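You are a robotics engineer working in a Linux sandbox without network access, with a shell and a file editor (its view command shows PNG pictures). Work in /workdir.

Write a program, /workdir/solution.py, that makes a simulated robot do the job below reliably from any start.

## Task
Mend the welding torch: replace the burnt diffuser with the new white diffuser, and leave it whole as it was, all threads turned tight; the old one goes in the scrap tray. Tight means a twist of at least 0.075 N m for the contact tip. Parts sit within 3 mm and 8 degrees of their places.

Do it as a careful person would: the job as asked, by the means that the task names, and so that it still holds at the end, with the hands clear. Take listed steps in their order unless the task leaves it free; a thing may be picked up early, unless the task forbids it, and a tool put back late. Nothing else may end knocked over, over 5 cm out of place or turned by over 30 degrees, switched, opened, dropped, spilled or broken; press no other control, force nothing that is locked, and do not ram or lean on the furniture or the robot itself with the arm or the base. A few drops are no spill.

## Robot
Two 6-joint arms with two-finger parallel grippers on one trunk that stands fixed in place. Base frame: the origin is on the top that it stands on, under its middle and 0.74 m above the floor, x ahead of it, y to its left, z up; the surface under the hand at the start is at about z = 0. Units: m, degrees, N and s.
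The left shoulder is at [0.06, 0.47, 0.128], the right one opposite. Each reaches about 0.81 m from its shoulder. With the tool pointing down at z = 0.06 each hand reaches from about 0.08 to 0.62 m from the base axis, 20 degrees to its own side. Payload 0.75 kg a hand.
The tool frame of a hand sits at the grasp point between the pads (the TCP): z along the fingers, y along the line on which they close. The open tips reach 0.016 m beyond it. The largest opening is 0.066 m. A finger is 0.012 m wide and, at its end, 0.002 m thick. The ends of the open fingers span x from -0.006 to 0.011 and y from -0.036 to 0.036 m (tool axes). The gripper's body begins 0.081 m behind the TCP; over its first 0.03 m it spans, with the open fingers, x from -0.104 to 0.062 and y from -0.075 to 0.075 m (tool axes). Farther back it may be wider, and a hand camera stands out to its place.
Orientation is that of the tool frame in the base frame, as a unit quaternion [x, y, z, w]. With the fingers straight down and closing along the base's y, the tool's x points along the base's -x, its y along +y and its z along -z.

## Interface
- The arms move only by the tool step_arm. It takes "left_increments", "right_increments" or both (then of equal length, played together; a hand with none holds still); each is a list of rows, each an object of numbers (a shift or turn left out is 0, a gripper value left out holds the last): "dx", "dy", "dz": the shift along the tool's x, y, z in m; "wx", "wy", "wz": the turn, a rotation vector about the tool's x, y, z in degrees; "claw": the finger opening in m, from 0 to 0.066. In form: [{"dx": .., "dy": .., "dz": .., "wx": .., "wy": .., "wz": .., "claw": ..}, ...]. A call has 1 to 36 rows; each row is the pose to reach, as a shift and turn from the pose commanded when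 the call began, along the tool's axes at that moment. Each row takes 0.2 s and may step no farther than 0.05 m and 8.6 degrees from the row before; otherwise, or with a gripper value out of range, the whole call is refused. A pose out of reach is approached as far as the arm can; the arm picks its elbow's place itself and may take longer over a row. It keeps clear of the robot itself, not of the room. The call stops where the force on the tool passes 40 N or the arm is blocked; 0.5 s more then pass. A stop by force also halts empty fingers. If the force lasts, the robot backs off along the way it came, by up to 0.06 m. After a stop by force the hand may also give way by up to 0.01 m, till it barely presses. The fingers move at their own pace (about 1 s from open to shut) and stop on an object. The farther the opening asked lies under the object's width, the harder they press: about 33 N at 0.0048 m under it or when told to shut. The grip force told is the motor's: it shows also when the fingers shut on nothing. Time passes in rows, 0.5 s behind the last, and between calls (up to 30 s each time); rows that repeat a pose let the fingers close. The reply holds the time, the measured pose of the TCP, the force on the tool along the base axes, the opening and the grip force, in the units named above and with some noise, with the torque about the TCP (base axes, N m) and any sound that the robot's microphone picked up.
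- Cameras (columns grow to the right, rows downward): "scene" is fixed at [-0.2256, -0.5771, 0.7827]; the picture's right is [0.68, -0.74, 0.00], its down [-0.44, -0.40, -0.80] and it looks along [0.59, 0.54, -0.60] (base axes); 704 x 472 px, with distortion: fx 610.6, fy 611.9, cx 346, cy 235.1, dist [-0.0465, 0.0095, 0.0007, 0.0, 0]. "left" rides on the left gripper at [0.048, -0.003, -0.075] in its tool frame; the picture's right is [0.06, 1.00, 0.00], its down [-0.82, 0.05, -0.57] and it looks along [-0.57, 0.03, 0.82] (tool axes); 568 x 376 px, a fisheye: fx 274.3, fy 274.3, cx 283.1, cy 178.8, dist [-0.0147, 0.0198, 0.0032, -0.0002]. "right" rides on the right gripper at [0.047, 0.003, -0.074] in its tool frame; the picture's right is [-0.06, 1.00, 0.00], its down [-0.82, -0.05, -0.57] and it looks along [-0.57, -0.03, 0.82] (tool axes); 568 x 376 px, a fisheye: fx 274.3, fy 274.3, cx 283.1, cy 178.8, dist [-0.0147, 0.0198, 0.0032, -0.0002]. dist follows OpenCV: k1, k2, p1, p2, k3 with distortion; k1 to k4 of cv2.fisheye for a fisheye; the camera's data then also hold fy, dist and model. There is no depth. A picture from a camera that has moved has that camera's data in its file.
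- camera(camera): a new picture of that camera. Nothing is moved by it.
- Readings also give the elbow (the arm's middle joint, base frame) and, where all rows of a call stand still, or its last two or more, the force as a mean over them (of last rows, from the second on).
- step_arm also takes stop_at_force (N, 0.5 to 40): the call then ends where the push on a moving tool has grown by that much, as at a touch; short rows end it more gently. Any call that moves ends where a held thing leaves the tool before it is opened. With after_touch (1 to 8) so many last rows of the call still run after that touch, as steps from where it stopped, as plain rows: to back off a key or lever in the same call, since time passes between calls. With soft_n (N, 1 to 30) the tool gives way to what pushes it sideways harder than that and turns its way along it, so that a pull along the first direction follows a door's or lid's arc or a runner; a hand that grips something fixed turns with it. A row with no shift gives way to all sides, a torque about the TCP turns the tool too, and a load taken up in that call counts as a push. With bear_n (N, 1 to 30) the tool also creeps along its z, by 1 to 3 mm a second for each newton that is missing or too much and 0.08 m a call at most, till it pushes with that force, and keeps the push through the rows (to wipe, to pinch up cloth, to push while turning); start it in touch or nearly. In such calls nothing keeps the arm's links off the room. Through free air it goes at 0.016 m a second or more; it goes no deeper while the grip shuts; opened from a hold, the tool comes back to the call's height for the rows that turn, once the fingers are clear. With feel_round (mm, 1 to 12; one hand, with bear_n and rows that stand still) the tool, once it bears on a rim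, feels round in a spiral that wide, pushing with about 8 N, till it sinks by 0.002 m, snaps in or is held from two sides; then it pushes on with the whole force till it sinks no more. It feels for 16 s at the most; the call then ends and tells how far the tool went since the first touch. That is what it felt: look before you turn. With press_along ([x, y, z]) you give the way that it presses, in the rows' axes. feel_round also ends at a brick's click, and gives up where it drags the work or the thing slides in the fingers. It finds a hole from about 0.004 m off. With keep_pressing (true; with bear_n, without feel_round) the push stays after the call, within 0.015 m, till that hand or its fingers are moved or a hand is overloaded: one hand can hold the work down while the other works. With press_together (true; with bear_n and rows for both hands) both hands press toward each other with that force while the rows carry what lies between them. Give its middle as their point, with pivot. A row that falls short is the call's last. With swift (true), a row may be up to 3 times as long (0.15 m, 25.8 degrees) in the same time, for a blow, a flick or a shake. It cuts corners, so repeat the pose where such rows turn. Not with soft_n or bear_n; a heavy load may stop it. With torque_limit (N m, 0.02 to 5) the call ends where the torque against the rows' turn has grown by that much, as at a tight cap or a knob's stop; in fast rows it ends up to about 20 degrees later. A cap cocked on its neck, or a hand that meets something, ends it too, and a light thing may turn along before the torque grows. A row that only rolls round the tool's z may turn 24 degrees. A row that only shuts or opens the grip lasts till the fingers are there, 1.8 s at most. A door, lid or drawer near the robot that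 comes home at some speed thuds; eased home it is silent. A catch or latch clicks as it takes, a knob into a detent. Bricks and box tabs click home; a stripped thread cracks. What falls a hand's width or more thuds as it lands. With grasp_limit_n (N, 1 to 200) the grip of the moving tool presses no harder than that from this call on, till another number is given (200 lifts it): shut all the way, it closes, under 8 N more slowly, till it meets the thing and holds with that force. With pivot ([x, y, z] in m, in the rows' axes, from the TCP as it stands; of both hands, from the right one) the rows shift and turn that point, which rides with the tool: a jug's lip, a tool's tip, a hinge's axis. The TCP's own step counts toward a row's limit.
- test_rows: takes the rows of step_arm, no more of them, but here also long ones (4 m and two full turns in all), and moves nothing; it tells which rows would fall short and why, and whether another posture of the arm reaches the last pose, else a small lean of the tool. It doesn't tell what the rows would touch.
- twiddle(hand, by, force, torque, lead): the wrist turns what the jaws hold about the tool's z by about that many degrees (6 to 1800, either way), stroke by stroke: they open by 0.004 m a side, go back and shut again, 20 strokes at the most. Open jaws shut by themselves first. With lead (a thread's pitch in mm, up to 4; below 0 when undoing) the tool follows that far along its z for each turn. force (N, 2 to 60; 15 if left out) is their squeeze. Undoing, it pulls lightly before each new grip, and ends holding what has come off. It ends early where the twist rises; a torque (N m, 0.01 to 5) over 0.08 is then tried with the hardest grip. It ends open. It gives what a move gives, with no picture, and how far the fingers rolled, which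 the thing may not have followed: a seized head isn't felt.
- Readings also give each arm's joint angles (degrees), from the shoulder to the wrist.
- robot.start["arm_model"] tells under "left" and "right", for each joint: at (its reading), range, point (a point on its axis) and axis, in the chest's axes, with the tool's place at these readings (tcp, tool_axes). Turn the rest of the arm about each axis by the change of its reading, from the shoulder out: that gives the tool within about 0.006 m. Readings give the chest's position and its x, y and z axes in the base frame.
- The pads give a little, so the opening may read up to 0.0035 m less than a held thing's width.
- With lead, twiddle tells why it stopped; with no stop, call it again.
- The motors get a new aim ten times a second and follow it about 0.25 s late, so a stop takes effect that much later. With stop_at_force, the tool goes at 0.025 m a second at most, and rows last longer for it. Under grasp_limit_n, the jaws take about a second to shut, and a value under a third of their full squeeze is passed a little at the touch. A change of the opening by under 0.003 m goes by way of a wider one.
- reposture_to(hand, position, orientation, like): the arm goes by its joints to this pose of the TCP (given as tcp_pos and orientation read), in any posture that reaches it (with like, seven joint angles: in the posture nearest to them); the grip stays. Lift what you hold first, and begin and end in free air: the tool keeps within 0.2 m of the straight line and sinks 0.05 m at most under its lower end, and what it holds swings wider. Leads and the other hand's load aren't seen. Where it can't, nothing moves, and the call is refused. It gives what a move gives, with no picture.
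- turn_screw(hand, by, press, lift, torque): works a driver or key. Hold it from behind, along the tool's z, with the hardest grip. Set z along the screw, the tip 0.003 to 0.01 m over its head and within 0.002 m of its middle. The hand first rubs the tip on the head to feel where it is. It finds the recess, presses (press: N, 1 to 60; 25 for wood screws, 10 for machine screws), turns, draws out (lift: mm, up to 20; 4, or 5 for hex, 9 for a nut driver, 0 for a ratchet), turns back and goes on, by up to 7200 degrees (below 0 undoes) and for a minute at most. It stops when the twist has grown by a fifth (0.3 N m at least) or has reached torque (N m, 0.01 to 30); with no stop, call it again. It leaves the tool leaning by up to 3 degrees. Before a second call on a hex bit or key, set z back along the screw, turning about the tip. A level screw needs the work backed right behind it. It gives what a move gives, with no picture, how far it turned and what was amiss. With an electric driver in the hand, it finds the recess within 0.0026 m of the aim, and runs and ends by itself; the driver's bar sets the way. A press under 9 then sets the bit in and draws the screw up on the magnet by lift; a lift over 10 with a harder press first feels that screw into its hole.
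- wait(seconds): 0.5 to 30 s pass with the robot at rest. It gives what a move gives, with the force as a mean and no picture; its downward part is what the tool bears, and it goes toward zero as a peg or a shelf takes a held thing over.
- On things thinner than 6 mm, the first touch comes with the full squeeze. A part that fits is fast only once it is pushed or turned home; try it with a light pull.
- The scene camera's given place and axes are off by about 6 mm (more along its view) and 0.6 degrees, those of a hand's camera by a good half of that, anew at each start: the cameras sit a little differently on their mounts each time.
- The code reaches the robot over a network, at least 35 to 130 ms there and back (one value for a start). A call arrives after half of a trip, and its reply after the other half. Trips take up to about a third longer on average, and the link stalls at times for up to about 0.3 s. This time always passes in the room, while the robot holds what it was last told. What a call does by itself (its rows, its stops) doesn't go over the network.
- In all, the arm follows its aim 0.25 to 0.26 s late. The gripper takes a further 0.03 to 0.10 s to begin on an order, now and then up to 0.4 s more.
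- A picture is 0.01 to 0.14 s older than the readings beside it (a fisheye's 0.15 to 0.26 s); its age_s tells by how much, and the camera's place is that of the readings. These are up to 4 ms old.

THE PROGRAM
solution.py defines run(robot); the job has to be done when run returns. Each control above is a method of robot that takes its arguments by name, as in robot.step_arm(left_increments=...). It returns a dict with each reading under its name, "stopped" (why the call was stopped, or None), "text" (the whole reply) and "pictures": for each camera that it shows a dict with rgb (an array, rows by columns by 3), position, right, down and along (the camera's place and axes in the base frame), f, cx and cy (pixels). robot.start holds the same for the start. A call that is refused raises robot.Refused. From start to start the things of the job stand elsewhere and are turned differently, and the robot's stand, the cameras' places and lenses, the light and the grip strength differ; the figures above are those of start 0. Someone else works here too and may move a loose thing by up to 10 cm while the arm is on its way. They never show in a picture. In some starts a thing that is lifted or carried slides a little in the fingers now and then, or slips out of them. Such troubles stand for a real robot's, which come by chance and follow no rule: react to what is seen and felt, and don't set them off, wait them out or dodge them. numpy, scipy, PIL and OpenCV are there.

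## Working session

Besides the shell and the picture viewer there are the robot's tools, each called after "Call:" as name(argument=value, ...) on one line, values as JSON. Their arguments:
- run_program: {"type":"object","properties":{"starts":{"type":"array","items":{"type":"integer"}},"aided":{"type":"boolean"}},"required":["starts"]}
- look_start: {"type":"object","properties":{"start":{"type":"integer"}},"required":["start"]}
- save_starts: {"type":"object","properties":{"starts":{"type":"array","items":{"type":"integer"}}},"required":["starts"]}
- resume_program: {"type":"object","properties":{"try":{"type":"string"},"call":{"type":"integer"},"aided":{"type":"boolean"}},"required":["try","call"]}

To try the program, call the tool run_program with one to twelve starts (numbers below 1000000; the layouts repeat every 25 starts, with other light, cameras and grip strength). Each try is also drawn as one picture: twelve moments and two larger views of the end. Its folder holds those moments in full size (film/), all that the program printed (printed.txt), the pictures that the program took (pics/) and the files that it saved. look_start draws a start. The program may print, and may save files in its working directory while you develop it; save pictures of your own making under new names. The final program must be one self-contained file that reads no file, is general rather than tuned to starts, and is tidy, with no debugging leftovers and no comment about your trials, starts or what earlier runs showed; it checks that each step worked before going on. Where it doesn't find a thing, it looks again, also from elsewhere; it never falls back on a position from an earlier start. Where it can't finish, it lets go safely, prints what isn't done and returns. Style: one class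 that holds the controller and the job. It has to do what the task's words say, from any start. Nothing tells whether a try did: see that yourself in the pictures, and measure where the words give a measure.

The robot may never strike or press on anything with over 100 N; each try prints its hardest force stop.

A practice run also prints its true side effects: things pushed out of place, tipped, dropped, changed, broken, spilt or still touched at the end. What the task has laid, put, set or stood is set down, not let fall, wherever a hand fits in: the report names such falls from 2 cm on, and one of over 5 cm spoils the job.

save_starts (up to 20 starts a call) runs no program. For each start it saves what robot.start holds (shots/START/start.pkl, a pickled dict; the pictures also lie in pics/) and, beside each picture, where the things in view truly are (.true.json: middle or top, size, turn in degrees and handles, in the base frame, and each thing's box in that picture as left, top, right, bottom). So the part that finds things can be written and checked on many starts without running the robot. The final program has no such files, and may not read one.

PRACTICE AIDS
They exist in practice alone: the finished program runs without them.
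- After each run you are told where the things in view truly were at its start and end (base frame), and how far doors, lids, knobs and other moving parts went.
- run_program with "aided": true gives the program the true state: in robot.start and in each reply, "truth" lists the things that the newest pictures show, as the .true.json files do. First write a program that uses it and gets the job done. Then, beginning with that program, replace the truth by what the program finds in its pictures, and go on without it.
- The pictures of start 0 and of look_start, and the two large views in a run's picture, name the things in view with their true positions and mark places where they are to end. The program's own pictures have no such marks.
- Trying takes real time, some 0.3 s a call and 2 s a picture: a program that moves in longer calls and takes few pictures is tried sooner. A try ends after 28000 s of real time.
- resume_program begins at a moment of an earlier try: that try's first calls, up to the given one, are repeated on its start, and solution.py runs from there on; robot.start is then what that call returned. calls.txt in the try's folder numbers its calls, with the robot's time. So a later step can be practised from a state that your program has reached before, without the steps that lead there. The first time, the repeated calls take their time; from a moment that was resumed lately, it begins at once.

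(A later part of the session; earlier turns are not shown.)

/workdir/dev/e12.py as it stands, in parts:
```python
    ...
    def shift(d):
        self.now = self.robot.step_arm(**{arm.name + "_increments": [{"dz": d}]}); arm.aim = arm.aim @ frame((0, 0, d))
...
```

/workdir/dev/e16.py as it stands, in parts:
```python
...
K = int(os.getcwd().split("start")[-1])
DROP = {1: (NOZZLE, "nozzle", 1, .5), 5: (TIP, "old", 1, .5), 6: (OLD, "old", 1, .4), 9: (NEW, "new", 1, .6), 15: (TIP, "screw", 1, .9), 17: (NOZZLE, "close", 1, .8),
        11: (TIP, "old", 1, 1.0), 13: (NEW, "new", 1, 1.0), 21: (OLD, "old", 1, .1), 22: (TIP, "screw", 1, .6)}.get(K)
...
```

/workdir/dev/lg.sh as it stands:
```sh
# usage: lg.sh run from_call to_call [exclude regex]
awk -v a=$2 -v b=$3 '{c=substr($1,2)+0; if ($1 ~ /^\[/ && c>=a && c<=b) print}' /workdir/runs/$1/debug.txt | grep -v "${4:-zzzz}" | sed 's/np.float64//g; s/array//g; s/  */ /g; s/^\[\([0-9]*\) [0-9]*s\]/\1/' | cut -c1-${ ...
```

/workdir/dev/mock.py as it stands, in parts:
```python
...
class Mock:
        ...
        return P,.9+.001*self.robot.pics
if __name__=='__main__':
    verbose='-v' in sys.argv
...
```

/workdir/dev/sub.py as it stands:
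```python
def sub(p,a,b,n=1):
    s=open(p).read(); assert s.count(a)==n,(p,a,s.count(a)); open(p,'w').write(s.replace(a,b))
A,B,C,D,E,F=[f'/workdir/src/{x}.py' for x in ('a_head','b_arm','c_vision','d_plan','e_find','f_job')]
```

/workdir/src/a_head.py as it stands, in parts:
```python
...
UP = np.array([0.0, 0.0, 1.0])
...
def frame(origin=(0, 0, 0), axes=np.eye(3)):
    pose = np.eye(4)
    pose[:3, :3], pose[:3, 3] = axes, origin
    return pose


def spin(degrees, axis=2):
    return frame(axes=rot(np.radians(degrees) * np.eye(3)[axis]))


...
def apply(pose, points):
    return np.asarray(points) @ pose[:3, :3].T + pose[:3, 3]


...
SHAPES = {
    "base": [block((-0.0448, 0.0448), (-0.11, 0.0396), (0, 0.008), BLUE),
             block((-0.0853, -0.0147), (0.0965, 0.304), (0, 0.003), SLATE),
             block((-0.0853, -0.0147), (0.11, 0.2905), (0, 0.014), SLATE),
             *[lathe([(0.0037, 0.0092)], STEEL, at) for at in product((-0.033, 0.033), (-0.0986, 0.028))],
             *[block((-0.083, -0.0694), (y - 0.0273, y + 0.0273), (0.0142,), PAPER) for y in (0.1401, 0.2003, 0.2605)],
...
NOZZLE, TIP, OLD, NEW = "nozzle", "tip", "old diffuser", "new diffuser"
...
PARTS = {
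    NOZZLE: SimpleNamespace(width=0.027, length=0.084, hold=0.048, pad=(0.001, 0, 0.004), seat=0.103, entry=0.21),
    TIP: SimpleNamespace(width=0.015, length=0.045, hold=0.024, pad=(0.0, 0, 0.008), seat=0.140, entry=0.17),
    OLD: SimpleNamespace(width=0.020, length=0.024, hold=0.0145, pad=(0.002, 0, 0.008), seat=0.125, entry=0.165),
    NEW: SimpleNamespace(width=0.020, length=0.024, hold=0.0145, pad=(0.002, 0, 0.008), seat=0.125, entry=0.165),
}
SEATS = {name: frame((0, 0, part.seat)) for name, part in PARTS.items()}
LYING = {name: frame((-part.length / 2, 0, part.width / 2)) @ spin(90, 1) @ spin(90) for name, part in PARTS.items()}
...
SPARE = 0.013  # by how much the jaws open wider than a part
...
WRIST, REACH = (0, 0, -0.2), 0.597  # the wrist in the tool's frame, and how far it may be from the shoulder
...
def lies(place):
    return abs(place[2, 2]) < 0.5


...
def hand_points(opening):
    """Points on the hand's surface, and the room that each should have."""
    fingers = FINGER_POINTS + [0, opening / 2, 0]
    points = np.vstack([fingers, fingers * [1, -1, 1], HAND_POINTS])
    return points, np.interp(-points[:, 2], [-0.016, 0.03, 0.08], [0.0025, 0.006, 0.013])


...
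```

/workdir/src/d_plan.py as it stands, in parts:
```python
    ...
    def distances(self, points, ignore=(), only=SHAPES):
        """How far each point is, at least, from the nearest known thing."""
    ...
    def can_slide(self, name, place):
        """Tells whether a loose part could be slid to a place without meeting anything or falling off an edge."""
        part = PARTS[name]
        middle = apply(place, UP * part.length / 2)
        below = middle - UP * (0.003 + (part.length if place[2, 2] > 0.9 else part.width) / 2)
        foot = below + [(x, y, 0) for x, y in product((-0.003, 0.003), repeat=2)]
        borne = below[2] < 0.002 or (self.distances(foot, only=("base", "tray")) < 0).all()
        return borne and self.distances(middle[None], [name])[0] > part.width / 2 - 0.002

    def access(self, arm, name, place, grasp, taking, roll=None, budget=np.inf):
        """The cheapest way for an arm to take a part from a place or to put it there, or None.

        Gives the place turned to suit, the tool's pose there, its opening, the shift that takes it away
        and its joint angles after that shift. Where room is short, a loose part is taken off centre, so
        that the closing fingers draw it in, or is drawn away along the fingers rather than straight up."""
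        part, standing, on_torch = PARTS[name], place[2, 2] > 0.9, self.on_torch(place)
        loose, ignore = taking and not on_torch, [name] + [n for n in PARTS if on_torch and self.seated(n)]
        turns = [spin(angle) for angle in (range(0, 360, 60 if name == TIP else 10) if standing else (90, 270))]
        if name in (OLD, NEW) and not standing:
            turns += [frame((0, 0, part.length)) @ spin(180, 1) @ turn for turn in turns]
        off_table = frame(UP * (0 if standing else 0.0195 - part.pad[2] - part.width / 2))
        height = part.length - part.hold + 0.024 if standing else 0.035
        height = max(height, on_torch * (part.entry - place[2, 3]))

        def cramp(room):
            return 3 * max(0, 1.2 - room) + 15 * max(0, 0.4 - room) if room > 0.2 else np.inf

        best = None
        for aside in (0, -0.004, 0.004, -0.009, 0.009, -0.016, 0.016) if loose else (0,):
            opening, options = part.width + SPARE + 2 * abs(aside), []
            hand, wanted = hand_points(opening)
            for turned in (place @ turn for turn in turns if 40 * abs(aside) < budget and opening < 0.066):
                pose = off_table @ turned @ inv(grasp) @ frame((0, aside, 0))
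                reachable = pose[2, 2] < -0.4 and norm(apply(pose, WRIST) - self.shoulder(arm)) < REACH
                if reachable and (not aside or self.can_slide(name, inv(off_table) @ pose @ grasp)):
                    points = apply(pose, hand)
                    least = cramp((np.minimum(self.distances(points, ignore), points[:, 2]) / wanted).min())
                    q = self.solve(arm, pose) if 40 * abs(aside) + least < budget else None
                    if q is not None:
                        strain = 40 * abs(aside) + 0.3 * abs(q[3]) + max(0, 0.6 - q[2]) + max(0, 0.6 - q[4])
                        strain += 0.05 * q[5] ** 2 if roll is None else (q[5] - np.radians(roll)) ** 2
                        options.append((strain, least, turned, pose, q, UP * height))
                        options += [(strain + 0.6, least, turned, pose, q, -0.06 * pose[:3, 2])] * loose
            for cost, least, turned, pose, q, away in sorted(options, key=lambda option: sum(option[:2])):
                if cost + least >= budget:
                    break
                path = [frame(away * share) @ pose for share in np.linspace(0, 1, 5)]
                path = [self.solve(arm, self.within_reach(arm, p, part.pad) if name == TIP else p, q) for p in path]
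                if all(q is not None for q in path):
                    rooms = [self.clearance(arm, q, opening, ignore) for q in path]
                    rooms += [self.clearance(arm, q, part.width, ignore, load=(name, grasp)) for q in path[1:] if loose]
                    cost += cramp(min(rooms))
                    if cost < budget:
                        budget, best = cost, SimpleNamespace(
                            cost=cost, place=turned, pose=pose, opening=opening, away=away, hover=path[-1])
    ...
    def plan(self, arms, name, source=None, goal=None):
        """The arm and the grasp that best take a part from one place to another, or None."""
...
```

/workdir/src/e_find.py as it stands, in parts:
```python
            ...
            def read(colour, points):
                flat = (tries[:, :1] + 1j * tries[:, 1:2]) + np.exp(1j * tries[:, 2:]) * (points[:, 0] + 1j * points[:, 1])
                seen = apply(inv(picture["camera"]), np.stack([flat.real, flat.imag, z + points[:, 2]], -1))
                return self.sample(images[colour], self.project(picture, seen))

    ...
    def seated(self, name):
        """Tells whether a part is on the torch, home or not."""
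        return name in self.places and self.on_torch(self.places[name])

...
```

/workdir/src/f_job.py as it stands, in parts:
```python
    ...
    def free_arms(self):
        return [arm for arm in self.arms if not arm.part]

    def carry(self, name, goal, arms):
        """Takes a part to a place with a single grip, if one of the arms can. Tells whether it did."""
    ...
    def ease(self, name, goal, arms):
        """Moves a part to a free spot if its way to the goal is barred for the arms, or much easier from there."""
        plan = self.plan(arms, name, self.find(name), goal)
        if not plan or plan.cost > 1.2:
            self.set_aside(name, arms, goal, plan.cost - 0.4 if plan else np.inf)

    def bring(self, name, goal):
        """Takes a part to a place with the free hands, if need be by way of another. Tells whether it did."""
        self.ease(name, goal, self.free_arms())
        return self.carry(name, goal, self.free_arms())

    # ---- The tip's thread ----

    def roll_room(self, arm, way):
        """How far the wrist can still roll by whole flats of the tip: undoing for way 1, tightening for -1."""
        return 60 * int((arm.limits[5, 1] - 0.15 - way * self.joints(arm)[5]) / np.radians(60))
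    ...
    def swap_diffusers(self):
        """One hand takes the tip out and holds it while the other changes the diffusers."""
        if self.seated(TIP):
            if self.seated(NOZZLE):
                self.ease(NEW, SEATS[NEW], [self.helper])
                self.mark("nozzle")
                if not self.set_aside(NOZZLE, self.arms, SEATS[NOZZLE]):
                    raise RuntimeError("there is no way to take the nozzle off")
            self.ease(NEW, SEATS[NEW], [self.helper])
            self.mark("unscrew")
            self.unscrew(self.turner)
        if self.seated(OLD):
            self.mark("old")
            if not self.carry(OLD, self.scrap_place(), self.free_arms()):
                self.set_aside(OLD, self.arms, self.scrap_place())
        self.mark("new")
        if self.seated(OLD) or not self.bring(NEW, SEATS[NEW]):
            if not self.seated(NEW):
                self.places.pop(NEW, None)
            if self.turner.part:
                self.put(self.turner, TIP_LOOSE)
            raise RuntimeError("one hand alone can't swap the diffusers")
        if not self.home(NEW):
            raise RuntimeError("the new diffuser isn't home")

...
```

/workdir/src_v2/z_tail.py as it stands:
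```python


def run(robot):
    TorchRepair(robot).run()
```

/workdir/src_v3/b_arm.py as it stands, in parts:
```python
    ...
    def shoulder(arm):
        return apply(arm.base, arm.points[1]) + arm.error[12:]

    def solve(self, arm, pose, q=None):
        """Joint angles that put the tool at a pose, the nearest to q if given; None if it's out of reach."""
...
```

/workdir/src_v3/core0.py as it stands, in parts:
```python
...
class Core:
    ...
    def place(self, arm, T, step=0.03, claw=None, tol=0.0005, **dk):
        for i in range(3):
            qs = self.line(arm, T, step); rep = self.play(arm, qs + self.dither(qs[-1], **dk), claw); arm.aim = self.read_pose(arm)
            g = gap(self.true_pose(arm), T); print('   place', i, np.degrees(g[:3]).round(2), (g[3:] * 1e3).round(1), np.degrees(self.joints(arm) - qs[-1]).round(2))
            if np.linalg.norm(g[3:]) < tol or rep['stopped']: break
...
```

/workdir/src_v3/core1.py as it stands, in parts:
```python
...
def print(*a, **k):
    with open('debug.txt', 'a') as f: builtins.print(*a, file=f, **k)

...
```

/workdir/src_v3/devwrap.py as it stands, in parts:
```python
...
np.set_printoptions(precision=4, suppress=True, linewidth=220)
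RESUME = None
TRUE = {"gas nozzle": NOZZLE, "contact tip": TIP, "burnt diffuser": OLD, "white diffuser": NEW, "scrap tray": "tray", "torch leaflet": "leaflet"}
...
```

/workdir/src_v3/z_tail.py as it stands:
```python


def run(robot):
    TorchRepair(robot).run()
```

```bash
cd /workdir && cat > dev/mc2.py <<'EOF'
# share of random lying places near the torch from which a part can be taken at all
import sys; sys.argv,args=sys.argv[:1],sys.argv[1:]
exec(open('/workdir/dev/mock.py').read().split("if __name__")[0])
tot={}; t=time.time()
for i in map(int,args[1:]):
    rng=np.random.default_rng([int(args[0]),i]); m=Mock(i); v=m.v; base={k:p for k,p in v.places.items() if k in('base','torch','tray','leaflet')}
    for n,others in ((NOZZLE,(TIP,OLD)),(TIP,(OLD,)),(NEW,())):
        for k in range(4):
            v.places=dict(base,**{o:SEATS[o] for o in others})
            while True:
                P=frame(rng.normal(size=3)*[.07,.08,0]+[-.02,0,0]+UP*rng.choice([0,.008,.014]))@spin(rng.uniform(0,360))@LYING[n]; c=apply(P,UP*PARTS[n].length/2)
                if v.distances(apply(P,np.vstack([p.points for p in SHAPES[n]]))+UP*.0005).min()>0 and apply(inv(v.arms[0].base),c)[0]>.08 and v.can_slide(n,P): break
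            v.places[n]=P; plan=v.plan(v.arms,n,P); tot.setdefault(n,[]).append(bool(plan))
            if not plan: print(i,n,(c*1e3).round(),round(np.degrees(np.arctan2(P[1,2],P[0,2]))),'leaf',round(base['leaflet'][0,3]*1e3))
print({n:(sum(x),len(x)) for n,x in tot.items()},f'{time.time()-t:.0f}s')
EOF
OMP_NUM_THREADS=1 timeout 560 python3 dev/mc2.py 0 0 2 4 6 8 10 12 14 > /tmp/o1 2>&1 & OMP_NUM_THREADS=1 timeout 560 python3 dev/mc2.py 0 1 3 5 7 9 11 13 15 > /tmp/o2 2>&1; wait; tail -n 1 /tmp/o1 /tmp/o2
python3 - <<'EOF'
exec(open('dev/sub.py').read())
s=open(D).read(); i=s.index("    def access("); j=s.index("            for cost, least, turned, pose, q, away in sorted")
s=s[:i]+'''    def access(self, arm, name, place, grasp, taking, roll=None, budget=np.inf):
        """The cheapest way for an arm to take a part from a place or to put it there, or None.

        Gives the place turned to suit, the tool's pose there, its opening, the shift that takes it away
        and its joint angles after that shift. Where room is short, a loose part is taken off centre or askew,
        so that the closing fingers draw it in, or is drawn away along the fingers rather than straight up."""
        part, standing, on_torch = PARTS[name], not lies(place), self.on_torch(place)
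        loose, ignore = taking and not on_torch, [name] + [n for n in PARTS if on_torch and self.seated(n)]
        turns = [spin(angle) for angle in (range(0, 360, 60 if name == TIP else 10) if standing else (90, 270))]
        if name in (OLD, NEW) and not standing:
            turns += [frame((0, 0, part.length)) @ spin(180, 1) @ turn for turn in turns]
        off_table = frame(UP * (0 if standing else 0.0195 - part.pad[2] - part.width / 2))
        height = part.length - part.hold + 0.024 if standing else 0.035
        height = max(height, on_torch * (part.entry - place[2, 3]))
        asides = (0, -0.004, 0.004, -0.009, 0.009, -0.016, 0.016) if loose else (0,)
        skews = (0, -18, 18, -35, 35) if loose and not standing else (0,)

        def cramp(room):
            return 3 * max(0, 1.2 - room) + 15 * max(0, 0.4 - room) if room > 0.2 else np.inf

        best = None
        for skew, aside in product(skews, asides):
            opening, options = part.width + SPARE + 2 * abs(aside) + 0.0004 * abs(skew), []
            hand, wanted = hand_points(opening)
            clumsy, skewed = 40 * abs(aside) + abs(skew) / 25, frame(UP * part.hold) @ spin(skew, 0) @ frame(-UP * part.hold)
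            for turned in (place @ turn @ skewed for turn in turns if clumsy < budget and opening < 0.066):
                pose = off_table @ turned @ inv(grasp) @ frame((0, aside, 0))
                reachable = pose[2, 2] < -0.4 and norm(apply(pose, WRIST) - self.shoulder(arm)) < REACH
                if reachable and (not clumsy or self.can_slide(name, inv(off_table) @ pose @ grasp)):
                    points = apply(pose, hand)
                    least = cramp((np.minimum(self.distances(points, ignore), points[:, 2]) / wanted).min())
                    q = self.solve(arm, pose) if clumsy + least < budget else None
                    if q is not None:
                        strain = clumsy + 0.3 * abs(q[3]) + max(0, 0.6 - q[2]) + max(0, 0.6 - q[4])
                        strain += 0.05 * q[5] ** 2 if roll is None else (q[5] - np.radians(roll)) ** 2
                        options.append((strain, least, turned, pose, q, UP * height))
                        options += [(strain + 0.6, least, turned, pose, q, -0.06 * pose[:3, 2])] * loose
'''+s[j:]
open(D,'w').write(s)
sub(D,"(part.length if place[2, 2] > 0.9 else part.width) / 2)","(part.width if lies(place) else part.length) / 2)")
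EOF
OMP_NUM_THREADS=1 timeout 400 python3 dev/mc2.py 0 0 2 4 6 8 10 12 14 > /tmp/o1 2>&1 & OMP_NUM_THREADS=1 timeout 400 python3 dev/mc2.py 0 1 3 5 7 9 11 13 15 > /tmp/o2 2>&1; wait; cat /tmp/o1 /tmp/o2
```

```text
==> /tmp/o1 <==
{'nozzle': (21, 32), 'tip': (19, 32), 'new diffuser': (27, 32)} 9s

==> /tmp/o2 <==
{'nozzle': (22, 32), 'tip': (23, 32), 'new diffuser': (30, 32)} 10s
0 tip [ 56. -23.   8.] -107 leaf 107
0 new diffuser [ -53. -156.   10.] 2 leaf 107
2 nozzle [15. 11. 22.] -10 leaf 117
2 nozzle [25. 16. 22.] -104 leaf 117
2 tip [-6.  9. 16.] -57 leaf 117
2 tip [61.  7.  8.] -111 leaf 117
2 tip [-40. -24.  16.] 17 leaf 117
4 tip [-40. -64.  16.] -113 leaf 131
6 nozzle [  3. -11.  22.] 24 leaf 142
6 tip [ 38. -52.  16.] 82 leaf 142
6 tip [-53.   4.   8.] 96 leaf 142
8 tip [-53. -20.   8.] 102 leaf 112
8 new diffuser [ -22. -105.   18.] -26 leaf 112
10 nozzle [28. 12. 22.] 145 leaf 119
10 tip [-26.   6.  16.] -52 leaf 119
10 tip [13. 13. 16.] -60 leaf 119
14 nozzle [-27.  -3.  22.] 20 leaf 73
{'nozzle': (27, 32), 'tip': (22, 32), 'new diffuser': (30, 32)} 29s
3 nozzle [-72. -27.  13.] -77 leaf 74
3 tip [-11.  21.  16.] -45 leaf 74
5 nozzle [ -15. -130.   14.] 2 leaf 67
5 nozzle [ -35. -150.   13.] 163 leaf 67
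7 nozzle [ 1.  1. 22.] -173 leaf 124
7 tip [27.  5. 16.] -100 leaf 124
7 tip [133.  74.   8.] -119 leaf 124
9 nozzle [-41. -16.  22.] 35 leaf 82
9 tip [-20.   6.  16.] -13 leaf 82
13 tip [-40.  58.   8.] -44 leaf 150
13 new diffuser [  25. -122.   10.] -2 leaf 150
15 nozzle [-25.  15.  22.] -6 leaf 164
{'nozzle': (26, 32), 'tip': (27, 32), 'new diffuser': (31, 32)} 29s
```

```bash
cd /workdir && python3 - <<'EOF'
exec(open('dev/sub.py').read())
sub(F,'''        """Takes a part to a place with the free hands, if need be by way of another. Tells whether it did."""
        self.ease(name, goal, self.free_arms())
        return self.carry(name, goal, self.free_arms())
''','''        """Takes a part to a place with the free hands, if need be by way of another. Tells whether it did.
        If there is no way, a loose part is forgotten, so that it will be looked for anew."""
        self.ease(name, goal, self.free_arms())
        brought = self.carry(name, goal, self.free_arms())
        if not brought and not self.seated(name):
            del self.places[name]
        return brought
''')
sub(F,'''            if not self.seated(NEW):
                self.places.pop(NEW, None)
''','')
EOF
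python3 dev/mdrop.py 0 13 -v | grep -v settle | sed -n '/trouble the tip slipped/,$p' | grep -n -m1 -B22 "doesn't go on" | cut -c1-150;  python3 dev/mdrop.py 0 13 -v | grep -A30 "carry tip left 57" | grep -v settle | cut -c1-150 | head -40
```

```text
173-287    feed [-3.  -0.  10.1] [-0.2  3.1] None
174-288    feed [-3.  -0.  10.1] [-0.1 -0.1] None
175-289    feed [-3.   0.  10.1] [ 0.1 -1.8] None
176-290    feed [5.  4.9 0.1] [-0.3 -0. ] None
177-292    feed [-3.   3.  11.5] [ 0. -0.] None
178-293    feed [-3.   1.4 10.1] [ 0.  -0.1] None
179-294    feed [-3.   0.  10.1] [ 0.  -0.2] None
180-295    feed [-3.   0.  10.1] [ 0.1 -0.2] None
181-296    feed [-3.  -0.  10.1] [ 0.1 -0.3] None
182-297    feed [-3.   0.  10.1] [-0.2  0.7] None
183-298    feed [-3.  -0.  10.1] [-0.1 -1.1] None
184-299    feed [-3.  -0.  10.1] [0.3 2.8] None
185-300    feed [-3.   0.  10.1] [-0.4 -2.3] None
186-301    feed [-3.   0.  10.1] [0.2 1.6] None
187-302    feed [-3.  -0.  10.1] [-0.2 -1.3] None
188-303    feed [-3.  -0.  10.1] [0.3 2.9] None
189-304    feed [-3.   0.  10.1] [-0.4 -2.3] None
190-305    feed [-3.   0.  10.1] [0.1 1.6] None
191-306    feed [-3.  -0.  10.1] [-0.2 -1.3] None
192-307    feed [-3.  -0.  10.1] [0.3 2.9] None
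193-308    feed [5.  2.9 2.1] [0.1 0. ] None
194-309    feed [ 2.1  2.1 -0. ] [-0.  0.] None
195:Trouble: the tip doesn't go on
174 carry tip left 57 2.86 [  0.   0. 145.]
174 travel left 0 1 0.85 1.0 [ 14. -10. 147.  50.  24.  99.]
175 spotted tip 0.92 [ 81.2 311.2   7.5] [-0.81  0.58  0.  ]
176    feed [-12.   12.2  22.8] [ 0.3 -0.8] None
177    feed [-12.   12.3  10.4] [ 0.2 -1.1] None
178    feed [-10.4  10.7  -0.3] [ 0.1 -0.9] None
180 grip tip 0.013999999999999999
181    feed [10.   9.9 25.1] [ 0.  -0.3] None
182    feed [10.   9.5 15.5] [-0.  -1.4] None
183    feed [10.   9.8  5.8] [ 0.2 -0.6] None
184    feed [5.8 5.7 0. ] [ 0.1 -0.2] None
184 travel left 0 0 0.85 1.0 [ 85.  27.  75. -58.  80.  96.]
187    feed [-10.   10.1  18.9] [ 0.1 -0.1] None
188    feed [-10.   10.1   8.8] [ 0.1 -0.2] None
189    feed [-8.8  8.8 -0. ] [ 0.1 -0.1] None
190    feed [-4.  4. 15.] [ 0.1 -0.1] None
191    feed [-4.   3.9 11.1] [ 0.1 -0.1] None
192    feed [-4.   3.9  7.1] [ 0.1 -0.1] None
193    feed [-4.   0.1  7. ] [ 0.1 -0.2] None
194    feed [-4. -0.  7.] [0.1 0.6] None
195    feed [-4.  0.  7.] [ 0.2 -1.6] None
195 rim -0.0
196    feed [5.  1.5 3.5] [0.1 0.1] None
197    feed [3.5 3.5 0. ] [0. 0.] NoneTraceback (most recent call last):
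  File "/workdir/dev/mdrop.py", line 24, in <module>
    print(i,end,v.undone(),f'calls {m.calls} cpu {time.time()-t:.0f} worst {m.worst:.2f}','|',';'.join(dict.fromkeys(re.sub(r'carry (...)\w*( diffuser)? (.)\w* (\S+ \S+) .*',r'\1 \3 \4',l) for l in v.lines if not verbose)),flush=True)
    ~~~~~^^^^^^^^^^^^^^^^^^^^^^^^^^^^^^^^^^^^^^^^^^^^^^^^^^^^^^^^^^^^^^^^^^^^^^^^^^^^^^^^^^^^^^^^^^^^^^^^^^^^^^^^^^^^^^^^^^^^^^^^^^^^^^^^^^^^^^^^^^^^^^^^^^^^^^^^^^^^^^^^^^^^^^^^^^^^^^^^^^^^^^^^^^^^^^^^^^^^^^^^^^^^^^^^^^^^^^^^^^^^^^^^^
BrokenPipeError: [Errno 32] Broken pipe
```

```bash
cd /workdir && python3 dev/mdrop.py 0 13 -v > /tmp/v.txt; grep -A75 "carry tip left 57" /tmp/v.txt | grep -v settle | cut -c1-150 | sed -n 22,48p
```

```text
195 rim -0.0
196    feed [5.  1.5 3.5] [0.1 0.1] None
197    feed [3.5 3.5 0. ] [0. 0.] None
199    feed [-3.   2.9 11.9] [ 0.1 -0.1] None
200    feed [-3.   2.9  8.9] [ 0.1 -0.1] None
201    feed [-3.   2.9  6. ] [ 0.1 -0.1] None
202    feed [-3.   0.4  5.6] [ 0.1 -0.2] None
203    feed [-3.   0.   5.6] [ 0.1 -0.2] None
204    feed [-3.   0.   5.6] [0.2 0.5] None
205    feed [-3.  -0.   5.6] [0.  0.2] None
206    feed [-3.   0.   5.6] [ 0.  -0.2] None
207    feed [-3.  -0.   5.6] [ 0.1 -0.2] None
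208    feed [-3.  -0.   5.6] [ 0.1 -0.3] None
209    feed [-3.   0.   5.6] [-0.2  0.7] None
210    feed [-3.  -0.   5.6] [-0.1 -1.1] None
211    feed [-3.  -4.5 10.1] [0.4 2.8] None
212    feed [5.  0.6 4.4] [0.1 0.2] None
213    feed [4.4 4.4 0. ] [ 0. -0.] None
214    feed [-3.   3.  12.1] [-0.  0.] None
215    feed [-3.  3.  9.] [-0. -0.] None
216    feed [-3.  3.  6.] [ 0. -0.] None
217    feed [-3.   0.4  5.6] [ 0.  -0.1] None
218    feed [-3.   0.   5.6] [ 0.  -0.1] None
219    feed [-3.  -0.   5.6] [ 0.1 -0.2] None
220    feed [-3.  -0.   5.6] [ 0.1 -0.3] None
221    feed [-3.   0.   5.6] [-0.2  0.7] None
222    feed [-3.  -0.   5.6] [-0.1 -1.1] None
```

```bash
cd /workdir && cat > dev/build.py <<'EOF'
import sys,re,ast
parts=['a_head','b_arm','c_vision','d_plan','e_find','f_job']
def source(): return ''.join(open(f'/workdir/src/{p}.py').read().rstrip('\n')+'\n'+('\n' if p in('a_head','b_arm') else '') for p in parts)
def final():
    s=source(); lines=s.split('\n'); drop=set()
    for n in ast.walk(ast.parse(s)):
        if isinstance(n,ast.Expr) and isinstance(n.value,ast.Call) and isinstance(n.value.func,ast.Attribute) and n.value.func.attr in('note','mark') \
           or isinstance(n,ast.FunctionDef) and n.name in('note','mark'): drop|=set(range(n.lineno-1,n.end_lineno))
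    s='\n'.join(l for i,l in enumerate(lines) if i not in drop)
    s=re.sub(r'\n{3,}(?=    )','\n\n',s)
    return s+open('/workdir/src/z_tail.py').read()
if __name__=='__main__':
    s=source()
    if sys.argv[1]=='dev':
        w=open('/workdir/src/devwrap.py').read()
        rs=[a for a in sys.argv[2:] if a.endswith('.pkl')]; ex=[a for a in sys.argv[2:] if a.endswith('.py')]
        w=w.replace('RESUME = None','RESUME = '+repr(['/workdir/'+r for r in rs]))
        s+=w+''.join('\n'+open(e).read() for e in ex)
    else: s=final()
    open('/workdir/solution.py','w').write(s); compile(s,'s','exec'); print(len(s.split('\n')),'lines')
EOF
python3 dev/build.py final && awk 'length>125' solution.py | wc -l; python3 -m pyflakes solution.py 2>&1 | head; grep -n "note(\|mark(" solution.py | head
sed -i 's/^        11: .*/        }.get(K)/; s/ 6: (OLD, "old", 1, .4), 9: (NEW, "new", 1, .6),//' dev/e16.py; head -6 dev/e16.py; bash dev/mockall.sh | cut -c1-200
```

```text
1485 lines
5
python3.13: No module named pyflakes
# deliberate drops
import sys
K = int(os.getcwd().split("start")[-1])
DROP = {1: (NOZZLE, "nozzle", 1, .5), 5: (TIP, "old", 1, .5), 15: (TIP, "screw", 1, .9), 17: (NOZZLE, "close", 1, .8),
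        }.get(K)
_drive, _mark = Dev.drive, Dev.mark
0 ok  sim 524s calls 337 pics 31 cpu 34 worst 0.40 [ 0.045 -0.022  0.05 ] | new l 33 3.52;noz l 0 0.01;old r 42 1.14;new r 42 1.03
1 ok  sim 458s calls 293 pics 28 cpu 13 worst 1.07  | noz l 0 0.03;old r 15 0.31;new r 15 0.79
2 ok  sim 539s calls 345 pics 31 cpu 44 worst 0.44 [0.045 0.04  0.061] | new l 57 6.02;noz l 0 0.05;old r 42 1.15;new r 42 1.05
3 ok  sim 469s calls 300 pics 28 cpu 16 worst 1.17  | noz l 15 0.26;old r 25 0.68;new r -33 1.1
4 ok  sim 536s calls 352 pics 31 cpu 24 worst 0.97 [-0.112  0.013  0.021] | new l 57 3.05;noz l 0 0.01;old r 33 0.95;new r 33 0.63
5 ok  sim 501s calls 332 pics 31 cpu 15 worst 1.39  | noz r 15 0.26;old l 42 0.78;new l 25 0.63;old r 0 0.03
6 ok  sim 506s calls 335 pics 31 cpu 12 worst 1.29  | new l 0 0.0;noz l 0 0.0;old r 25 0.69;new r 25 0.45
7 ok  sim 491s calls 312 pics 28 cpu 15 worst 1.30  | noz l 15 0.26;old l 42 0.96;new l 0 0.02
8 ok  sim 507s calls 328 pics 31 cpu 23 worst 1.16  | new l 0 1.01;noz l 0 0.01;old r 15 0.35;new r 15 0.26
9 ok  sim 462s calls 298 pics 28 cpu 14 worst 1.33  | noz l 15 0.26;old r 0 0.02;new r 33 0.67
10 ok  sim 486s calls 319 pics 31 cpu 25 worst 0.91 [0.041 0.11  0.137] | new l 0 0.01;noz l 0 0.01;old r 15 0.31;new r 42 1.63
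11 ok  sim 466s calls 296 pics 28 cpu 11 worst 1.25  | noz l 0 0.01;old r 15 0.39;new r 15 0.28
12 ok  sim 524s calls 349 pics 31 cpu 17 worst 1.29  | new l -15 0.44;noz l 0 0.02;old r 33 0.94;new r 33 0.68
13 ok  sim 465s calls 299 pics 28 cpu 17 worst 1.18  | noz l 15 0.26;old r 0 0.01;new r 15 0.43
14 ok  sim 490s calls 320 pics 28 cpu 25 worst 0.85 [-0.003 -0.099  0.031] | noz l 0 0.06;old r 25 0.74;new r 25 2.39
15 ok  sim 459s calls 296 pics 28 cpu 12 worst 1.37  | noz l 0 0.01;old r 15 0.36;new r 25 0.43
16 ok  sim 499s calls 317 pics 28 cpu 14 worst 0.84 [-0.05  -0.234  0.025] | noz l 15 0.26;old l 50 1.94;new l 0 0.04
17 ok  sim 481s calls 312 pics 31 cpu 13 worst 1.35  | new l 0 0.03;noz l 0 0.03;old r 33 0.96;new r 33 0.58
18 ok  sim 508s calls 336 pics 31 cpu 41 worst 1.43  | new l -25 2.04;noz l 15 0.26;old r 0 0.06;new r 15 0.28
19 ok  sim 510s calls 336 pics 31 cpu 23 worst 1.40  | new l 15 1.05;noz l 15 0.25;old r 25 0.69;new r 25 0.43
20 ok  sim 514s calls 341 pics 31 cpu 15 worst 1.63  | new l 0 0.01;noz l 0 0.01;old r 15 0.3;new r 15 0.26
21 ok  sim 511s calls 337 pics 31 cpu 13 worst 1.38  | new l 0 0.04;noz l 0 0.04;old r 25 0.71;new r 25 0.44
22 ok  sim 485s calls 315 pics 31 cpu 36 worst 1.15  | new l 15 1.84;noz l 0 0.01;old r 33 0.96;new r 33 0.58
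23 ok  sim 513s calls 339 pics 31 cpu 15 worst 1.13  | new l 0 0.29;noz l 0 0.05;old r 25 0.71;new r 25 0.43
24 ok  sim 496s calls 325 pics 31 cpu 14 worst 1.40  | new l 0 0.02;noz l 15 0.26;old r 25 0.69;new r 25 0.45
```

```bash
cd /workdir && python3 dev/build.py dev dev/e16.py
```

```text
1636 lines
```

Call:
run_program(starts=[0,2,21,22,23,24,1,5,15,17], aided=true)

```text
start 0: the program ran to its end; ended at 629 s after 412 calls; force stops 0; side effects: none; picture: runs/026_start0/film.png
truly, at the start (base frame, m): white diffuser middle [0.354, 0.126, 0.02], turned -41.0 degrees; contact tip middle [0.31, 0.15, 0.163], turned -90.0 degrees; gas nozzle middle [0.31, 0.15, 0.145], turned -90.0 degrees; torch scrap top [0.26, -0.09, 0.004], turned -90.0 degrees; torch leaflet middle [0.513, 0.069, 0.133], turned -92.0 degrees
truly, at the end (base frame, m): contact tip middle [0.31, 0.15, 0.163], turned 148.0 degrees; gas nozzle middle [0.31, 0.149, 0.145], turned -102.0 degrees; burnt diffuser middle [0.261, -0.089, 0.016], turned 30.0 degrees; torch scrap top [0.26, -0.09, 0.004], turned -90.0 degrees
The torch is mended.

start 2: the program ran to its end; ended at 672 s after 415 calls; force stops 0; side effects: none; picture: runs/026_start2/film.png
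truly, at the start (base frame, m): white diffuser middle [0.335, 0.137, 0.02], turned 96.0 degrees; contact tip middle [0.31, 0.15, 0.163], turned -90.0 degrees; gas nozzle middle [0.31, 0.15, 0.145], turned -90.0 degrees; torch scrap top [0.26, -0.09, 0.004], turned -90.0 degrees; torch leaflet middle [0.523, 0.208, 0.133], turned -91.0 degrees
truly, at the end (base frame, m): contact tip middle [0.31, 0.15, 0.163], turned 130.0 degrees; gas nozzle middle [0.31, 0.149, 0.145], turned -88.0 degrees; burnt diffuser middle [0.261, -0.089, 0.016], turned 120.0 degrees; torch scrap top [0.26, -0.09, 0.004], turned -90.0 degrees; torch leaflet middle [0.523, 0.208, 0.133], turned -91.0 degrees
The torch is mended.

start 21: the program ran to its end; ended at 592 s after 410 calls; force stops 0; side effects: none; picture: runs/026_start21/film.png
truly, at the start (base frame, m): white diffuser middle [0.273, 0.214, 0.026], turned 166.0 degrees; contact tip middle [0.31, 0.1, 0.163], turned -90.0 degrees; gas nozzle middle [0.31, 0.1, 0.145], turned -90.0 degrees; torch scrap top [0.26, -0.14, 0.004], turned -90.0 degrees; torch leaflet middle [0.484, 0.173, 0.133], turned -88.0 degrees
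truly, at the end (base frame, m): contact tip middle [0.31, 0.1, 0.162], turned 62.0 degrees; gas nozzle middle [0.31, 0.1, 0.145], turned -77.0 degrees; burnt diffuser middle [0.26, -0.14, 0.016], turned -98.0 degrees; torch scrap top [0.26, -0.14, 0.004], turned -90.0 degrees; torch leaflet middle [0.484, 0.173, 0.133], turned -88.0 degrees
The torch is mended.

start 22: the program ran to its end; ended at 615 s after 411 calls; force stops 0; side effects: none; picture: runs/026_start22/film.png
truly, at the start (base frame, m): white diffuser middle [0.165, 0.305, 0.012], turned -153.0 degrees; contact tip middle [0.26, 0.15, 0.163], turned -90.0 degrees; gas nozzle middle [0.26, 0.15, 0.145], turned -90.0 degrees; torch scrap top [0.21, -0.09, 0.004], turned -90.0 degrees; torch leaflet middle [0.52, 0.217, 0.133], turned -94.0 degrees
truly, at the end (base frame, m): contact tip middle [0.26, 0.15, 0.163], turned 148.0 degrees; gas nozzle middle [0.26, 0.15, 0.145], turned -93.0 degrees; burnt diffuser middle [0.21, -0.088, 0.016], turned -50.0 degrees; torch scrap top [0.21, -0.09, 0.004], turned -90.0 degrees; torch leaflet middle [0.52, 0.217, 0.133], turned -94.0 degrees
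The torch is mended.

start 23: the program ran to its end; ended at 625 s after 412 calls; force stops 0; side effects: none; picture: runs/026_start23/film.png
truly, at the start (base frame, m): white diffuser middle [0.322, 0.154, 0.012], turned 158.0 degrees; contact tip middle [0.26, 0.1, 0.163], turned -90.0 degrees; gas nozzle middle [0.26, 0.1, 0.145], turned -90.0 degrees; torch scrap top [0.21, -0.14, 0.004], turned -90.0 degrees; torch leaflet middle [0.501, 0.126, 0.133], turned -82.0 degrees
truly, at the end (base frame, m): contact tip middle [0.26, 0.1, 0.163], turned 143.0 degrees; gas nozzle middle [0.26, 0.1, 0.146], turned -89.0 degrees; burnt diffuser middle [0.21, -0.139, 0.016], turned -47.0 degrees; torch scrap top [0.21, -0.14, 0.004], turned -90.0 degrees; scrap tray middle [0.21, -0.14, 0.015], turned -90.0 degrees
The torch is mended.

start 24: the program ran to its end; ended at 606 s after 415 calls; force stops 0; side effects: none; picture: runs/026_start24/film.png
truly, at the start (base frame, m): white diffuser middle [0.387, 0.251, 0.012], turned -161.0 degrees; contact tip middle [0.36, 0.05, 0.163], turned -90.0 degrees; gas nozzle middle [0.36, 0.05, 0.145], turned -90.0 degrees; torch scrap top [0.31, -0.19, 0.004], turned -90.0 degrees; torch leaflet middle [0.528, 0.017, 0.133], turned -86.0 degrees; scrap tray middle [0.31, -0.19, 0.015], turned -90.0 degrees
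truly, at the end (base frame, m): contact tip middle [0.36, 0.05, 0.163], turned 119.0 degrees; gas nozzle middle [0.36, 0.05, 0.145], turned -90.0 degrees; burnt diffuser middle [0.311, -0.187, 0.016], turned -141.0 degrees; torch scrap top [0.31, -0.19, 0.004], turned -90.0 degrees; scrap tray middle [0.31, -0.19, 0.015], turned -90.0 degrees
The torch is mended.

start 1: the program ran to its end; ended at 572 s after 370 calls; force stops 0; side effects: none; picture: runs/026_start1/film.png
truly, at the start (base frame, m): white diffuser middle [0.253, 0.089, 0.012], turned -171.0 degrees; contact tip middle [0.31, 0.05, 0.163], turned -90.0 degrees; gas nozzle middle [0.31, 0.05, 0.145], turned -90.0 degrees; torch scrap top [0.26, -0.19, 0.004], turned -90.0 degrees; scrap tray middle [0.26, -0.19, 0.015], turned -90.0 degrees; torch leaflet middle [0.512, -0.027, 0.133], turned -105.0 degrees
truly, at the end (base frame, m): white diffuser middle [0.31, 0.05, 0.137], turned -123.0 degrees; contact tip middle [0.31, 0.05, 0.163], turned 150.0 degrees; gas nozzle middle [0.377, 0.022, 0.013], turned -19.0 degrees; burnt diffuser middle [0.258, -0.189, 0.016], turned -90.0 degrees; torch scrap top [0.26, -0.19, 0.004], turned -90.0 degrees; scrap tray middle [0.26, -0.19, 0.015], turned -90.0 degrees
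Trouble: the nozzle slipped out of the fingers
Trouble: not done yet: the nozzle isn't back on
Trouble: not done yet: the nozzle isn't back on
Trouble: not done yet: the nozzle isn't back on
Trouble: not done yet: the nozzle isn't back on
Trouble: not done yet: the nozzle isn't back on
Not done: the nozzle isn't back on

start 5: the program ran to its end; ended at 406 s after 293 calls; force stops 0; side effects: none; picture: runs/026_start5/film.png
truly, at the start (base frame, m): white diffuser middle [0.32, 0.115, 0.026], turned -70.0 degrees; contact tip middle [0.36, -0.05, 0.163], turned -90.0 degrees; gas nozzle middle [0.36, -0.05, 0.145], turned -90.0 degrees; torch scrap top [0.31, -0.29, 0.004], turned -90.0 degrees; scrap tray middle [0.31, -0.29, 0.015], turned -90.0 degrees; torch leaflet middle [0.523, -0.098, 0.133], turned -94.0 degrees
truly, at the end (base frame, m): white diffuser middle [0.361, -0.05, 0.137], turned -84.0 degrees; contact tip middle [0.42, -0.317, 0.008], turned 92.0 degrees; gas nozzle middle [0.225, -0.051, 0.042], turned -76.0 degrees; burnt diffuser middle [0.311, -0.29, 0.016], turned -129.0 degrees; torch scrap top [0.31, -0.29, 0.004], turned -90.0 degrees; scrap tray middle [0.31, -0.29, 0.015], turned -90.0 degrees
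Trouble: the tip slipped out of the fingers
Trouble: the tip can't be brought back to the torch
Trouble: the tip can't be brought back to the torch
Trouble: the tip can't be brought back to the torch
Trouble: the tip can't be brought back to the torch
Trouble: the tip can't be brought back to the torch
Not done: the tip isn't tightened; the nozzle isn't back on

start 15: the program ran to its end; ended at 704 s after 448 calls; force stops 0; side effects: none; picture: runs/026_start15/film.png
truly, at the start (base frame, m): white diffuser middle [0.096, 0.183, 0.012], turned 60.0 degrees; contact tip middle [0.21, 0.05, 0.163], turned -90.0 degrees; gas nozzle middle [0.21, 0.05, 0.145], turned -90.0 degrees; torch scrap top [0.16, -0.19, 0.004], turned -90.0 degrees; torch leaflet middle [0.47, 0.033, 0.133], turned -91.0 degrees; scrap tray middle [0.16, -0.19, 0.015], turned -90.0 degrees
truly, at the end (base frame, m): contact tip middle [0.21, 0.05, 0.163], turned 121.0 degrees; gas nozzle middle [0.21, 0.049, 0.145], turned -92.0 degrees; burnt diffuser middle [0.156, -0.187, 0.016], turned -99.0 degrees; torch scrap top [0.16, -0.19, 0.004], turned -90.0 degrees; scrap tray middle [0.16, -0.19, 0.015], turned -90.0 degrees
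Trouble: the tip slipped out of the fingers
Trouble: the tip slipped out of the fingers
Trouble: the left arm was stopped
The torch is mended.

start 17: the program ran to its end; ended at 688 s after 466 calls; force stops 0; side effects: none; picture: runs/026_start17/film.png
truly, at the start (base frame, m): white diffuser middle [0.297, 0.293, 0.012], turned 52.0 degrees; contact tip middle [0.26, 0.15, 0.163], turned -90.0 degrees; gas nozzle middle [0.26, 0.15, 0.145], turned -90.0 degrees; torch scrap top [0.21, -0.09, 0.004], turned -90.0 degrees; torch leaflet middle [0.478, 0.271, 0.133], turned -106.0 degrees
truly, at the end (base frame, m): contact tip middle [0.26, 0.15, 0.163], turned 113.0 degrees; gas nozzle middle [0.26, 0.149, 0.145], turned -101.0 degrees; burnt diffuser middle [0.209, -0.089, 0.016], turned -39.0 degrees; torch scrap top [0.21, -0.09, 0.004], turned -90.0 degrees; torch leaflet middle [0.478, 0.271, 0.133], turned -106.0 degrees
Trouble: the nozzle slipped out of the fingers
The torch is mended.
```

```bash
cd /workdir; for k in 0 2 21 22 23 24 15 17; do echo "== $k"; grep -E "carry|trouble|GRASP|rim|stopped|TEXT step_arm [^N]|DROPPING" runs/026_start$k/debug.txt | cut -c1-170; done
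```

```text
== 0
[23 52s] carry new diffuser left -25 3.18 [-135.   -9.    0.]
[51 113s] carry nozzle left 0 0.03 [ 44. 113.   0.]
[169 268s] carry old diffuser right 42 1.18 [ -51. -240.    4.]
[215 337s] carry new diffuser right 42 1.04 [  0.   0. 125.]
[277 419s] rim -0.3
[333 531s]   TEXT step_arm stopped in row 20 (left hand): the torque grew by the amount asked; the commanded pose is now the measured one ['stopped in row 20 (left hand):
[342 542s]   TEXT step_arm stopped in row 3 (left hand): the torque grew by the amount asked; the commanded pose is now the measured one ['stopped in row 3 (left hand): t
[350 551s] carry nozzle left 0 0.04 [  0.   0. 103.]
== 2
[23 52s] carry new diffuser left 57 6.11 [-112.  -25.    0.]
[60 144s] carry nozzle left 0 0.02 [ 58. 107.   0.]
[174 299s] carry old diffuser right 42 1.16 [ -50. -240.    4.]
[221 365s] carry new diffuser right 42 1.05 [  0.   0. 125.]
[284 450s] rim -0.4
[349 586s]   TEXT step_arm stopped in row 7 (left hand): the torque grew by the amount asked; the commanded pose is now the measured one ['stopped in row 7 (left hand): t
[357 596s] carry nozzle left 0 0.02 [  0.   0. 103.]
== 21
[23 51s] carry new diffuser left 0 0.01 [-145.    9.    0.]
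[52 94s] carry nozzle left 0 0.01 [-186. -169.    0.]
[174 252s] carry old diffuser right 25 0.65 [ -51. -240.    4.]
[213 304s] carry new diffuser right 25 0.43 [  0.   0. 125.]
[269 378s] rim 2.1
[336 498s]   TEXT step_arm stopped in row 16 (left hand): the torque grew by the amount asked; the commanded pose is now the measured one ['stopped in row 16 (left hand):
[346 512s] carry nozzle left 0 0.01 [  0.   0. 103.]
== 22
[23 51s] carry new diffuser left 15 1.54 [-135.    7.    0.]
[59 120s] carry nozzle left 0 0.01 [ 63. 121.   0.]
[177 270s] carry old diffuser right 33 0.95 [ -51. -240.    4.]
[224 338s] carry new diffuser right 33 0.61 [  0.   0. 125.]
[280 412s] rim -0.7
[342 531s]   TEXT step_arm stopped in row 4 (left hand): the torque grew by the amount asked; the commanded pose is now the measured one ['stopped in row 4 (left hand): t
[350 540s] carry nozzle left 0 0.01 [  0.   0. 103.]
== 23
[23 51s] carry new diffuser left 0 0.28 [-130.   -9.    0.]
[60 114s] carry nozzle left 0 0.01 [45. 90.  0.]
[176 270s] carry old diffuser right 25 0.71 [ -51. -240.    4.]
[216 330s] carry new diffuser right 25 0.43 [  0.   0. 125.]
[282 417s] rim 1.0
[342 535s]   TEXT step_arm stopped in row 4 (left hand): the torque grew by the amount asked; the commanded pose is now the measured one ['stopped in row 4 (left hand): t
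[350 545s] carry nozzle left 0 0.01 [  0.   0. 103.]
== 24
[23 52s] carry new diffuser left 0 0.03 [-164.  117.    0.]
[52 95s] carry nozzle left 15 0.26 [-111.  -58.    0.]
[180 261s] carry old diffuser right 25 0.7 [ -50. -240.    4.]
[220 314s] carry new diffuser right 25 0.43 [  0.   0. 125.]
[277 390s] rim 1.2
[339 512s]   TEXT step_arm stopped in row 8 (left hand): the torque grew by the amount asked; the commanded pose is now the measured one ['stopped in row 8 (left hand): t
[348 523s] carry nozzle left 15 0.26 [  0.   0. 103.]
== 15
[23 52s] carry nozzle left 0 0.01 [ 60. 112.   0.]
[144 222s] carry old diffuser right 15 0.37 [ -49. -241.    4.]
[184 280s] carry new diffuser right 25 0.45 [  0.   0. 125.]
[234 351s] DROPPING tip [ 46.  47. 235.]
[236 354s] trouble the tip slipped out of the fingers
[247 367s] carry tip left 57 3.45 [  0.   0. 145.]
[259 393s] trouble the tip slipped out of the fingers
[261 394s]   TEXT step_arm stopped in row 1 (left hand): the held thing left the tool; the commanded pose is now the measured one ['stopped in row 1 (left hand): the held
[263 397s] trouble the left arm was stopped
[267 407s] carry tip left 57 3.63 [  0.   0. 145.]
[287 447s] rim 4.4
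[379 612s]   TEXT step_arm stopped in row 5 (left hand): the torque grew by the amount asked; the commanded pose is now the measured one ['stopped in row 5 (left hand): t
[387 621s] carry nozzle left 0 0.01 [  0.   0. 103.]
== 17
[23 51s] carry new diffuser left 0 0.02 [-141.   15.    0.]
[53 99s] carry nozzle left 0 0.02 [ 41. 101.   0.]
[169 254s] carry old diffuser right 33 0.96 [ -49. -240.    4.]
[214 319s] carry new diffuser right 33 0.59 [  0.   0. 125.]
[292 420s] rim 3.1
[357 540s]   TEXT step_arm stopped in row 20 (left hand): the torque grew by the amount asked; the commanded pose is now the measured one ['stopped in row 20 (left hand):
[366 551s]   TEXT step_arm stopped in row 8 (left hand): the torque grew by the amount asked; the commanded pose is now the measured one ['stopped in row 8 (left hand): t
[374 562s] carry nozzle left 0 0.02 [  0.   0. 103.]
[392 586s] DROPPING nozzle [  1.  -2. 268.]
[394 589s] trouble the nozzle slipped out of the fingers
[402 605s] carry nozzle left 0 0.02 [  0.   0. 103.]
```

```bash
cd /workdir && for k in 1 5; do echo "== $k"; grep -E "carry|trouble|tour|DROPPING|sighted" runs/026_start$k/debug.txt | cut -c1-150 | head -34; done
```

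```text
== 1
[7 14s] sighted leaflet 0.93 [103.5 -55.1   0. ] [0. 0. 1.]
[7 14s] sighted tray 0.88 [ -50.6 -239.7   -0. ] [-0.  0.  1.]
[7 14s] sighted new diffuser 0.75 [-56.9  39.1  -0.1] [-0. -0.  1.]
[10 19s] sighted tray 0.91 [ -50.7 -239.8    0. ] [-0.  0.  1.]
[10 19s] sighted new diffuser 0.83 [-57.   38.9  -0.1] [-0. -0.  1.]
[13 28s] sighted new diffuser 0.89 [-57.   39.   -0.1] [-0. -0.  1.]
[17 42s] sighted new diffuser 0.99 [-56.9  39.   -0.1] [-0. -0.  1.]
[20 47s] sighted new diffuser 1.03 [-57.   39.   -0.3] [-0. -0.  1.]
[23 55s] carry nozzle left 0 0.02 [ 83. 139.   0.]
[56 107s] DROPPING nozzle [ 66.  43. 209.]
[58 110s] trouble the nozzle slipped out of the fingers
[69 123s] tour nozzle 0.79 [80.5 10.9 13.4]
[139 223s] carry old diffuser right 15 0.26 [ -51. -240.    4.]
[181 281s] carry new diffuser right 15 0.97 [  0.   0. 125.]
[321 501s] trouble not done yet: the nozzle isn't back on
[332 516s] tour nozzle 0.93 [80.9 10.9 13.3]
[332 516s] trouble not done yet: the nozzle isn't back on
[342 530s] tour nozzle 0.92 [80.6 11.2 13.5]
[342 530s] trouble not done yet: the nozzle isn't back on
[352 543s] tour nozzle 0.9 [80.6 11.  13.4]
[352 543s] trouble not done yet: the nozzle isn't back on
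[362 557s] tour nozzle 0.9 [80.7 11.  13.3]
[362 557s] trouble not done yet: the nozzle isn't back on
== 5
[10 18s] sighted leaflet 0.74 [ 66.1 -44.1   0. ] [0. 0. 1.]
[10 18s] sighted tray 0.82 [ -49.2 -240.6   -0. ] [ 0. -0.  1.]
[13 27s] sighted leaflet 0.78 [ 65.3 -43.8   0. ] [0. 0. 1.]
[13 27s] sighted tray 0.87 [ -51.4 -240.1   -0. ] [-0. -0.  1.]
[13 27s] sighted new diffuser 0.81 [-39.7 165.4  13.8] [0. 0. 1.]
[16 35s] sighted leaflet 0.89 [ 65.6 -45.    0. ] [0. 0. 1.]
[23 54s] sighted tray 0.88 [ -51.5 -239.7    0. ] [-0. -0.  1.]
[26 63s] sighted tray 0.89 [ -48.2 -239.8    0. ] [0. 0. 1.]
[26 63s] carry nozzle right 15 0.26 [-138.   -2.    0.]
[152 230s] carry old diffuser left 33 0.56 [-185. -157.    0.]
[153 234s] DROPPING tip [  29. -259.  277.]
[155 237s] trouble the tip slipped out of the fingers
[160 243s] tour tip 0.87 [  38.5 -268.9    7.3]
[160 243s] carry old diffuser right 0 0.02 [ -48. -240.    4.]
[201 292s] carry new diffuser right 25 0.43 [  0.   0. 125.]
[245 346s] trouble the tip can't be brought back to the torch
[255 359s] tour tip 0.89 [  38.2 -269.2    7.1]
[255 359s] trouble the tip can't be brought back to the torch
[265 371s] tour tip 0.87 [  37.7 -269.1    7.2]
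[265 371s] trouble the tip can't be brought back to the torch
[275 383s] tour tip 0.89 [  38.2 -269.2    7. ]
[275 383s] trouble the tip can't be brought back to the torch
[285 395s] tour tip 0.87 [  37.7 -269.2    7.3]
[285 395s] trouble the tip can't be brought back to the torch
```

```bash
cd /workdir && bash dev/lg.sh runs/026_start15 246 300 "search\|locate\|refine" | cut -c1-170 | head -90
```

```text
awk: fatal: cannot open file `/workdir/runs/runs/026_start15/debug.txt' for reading: No such file or directory
```

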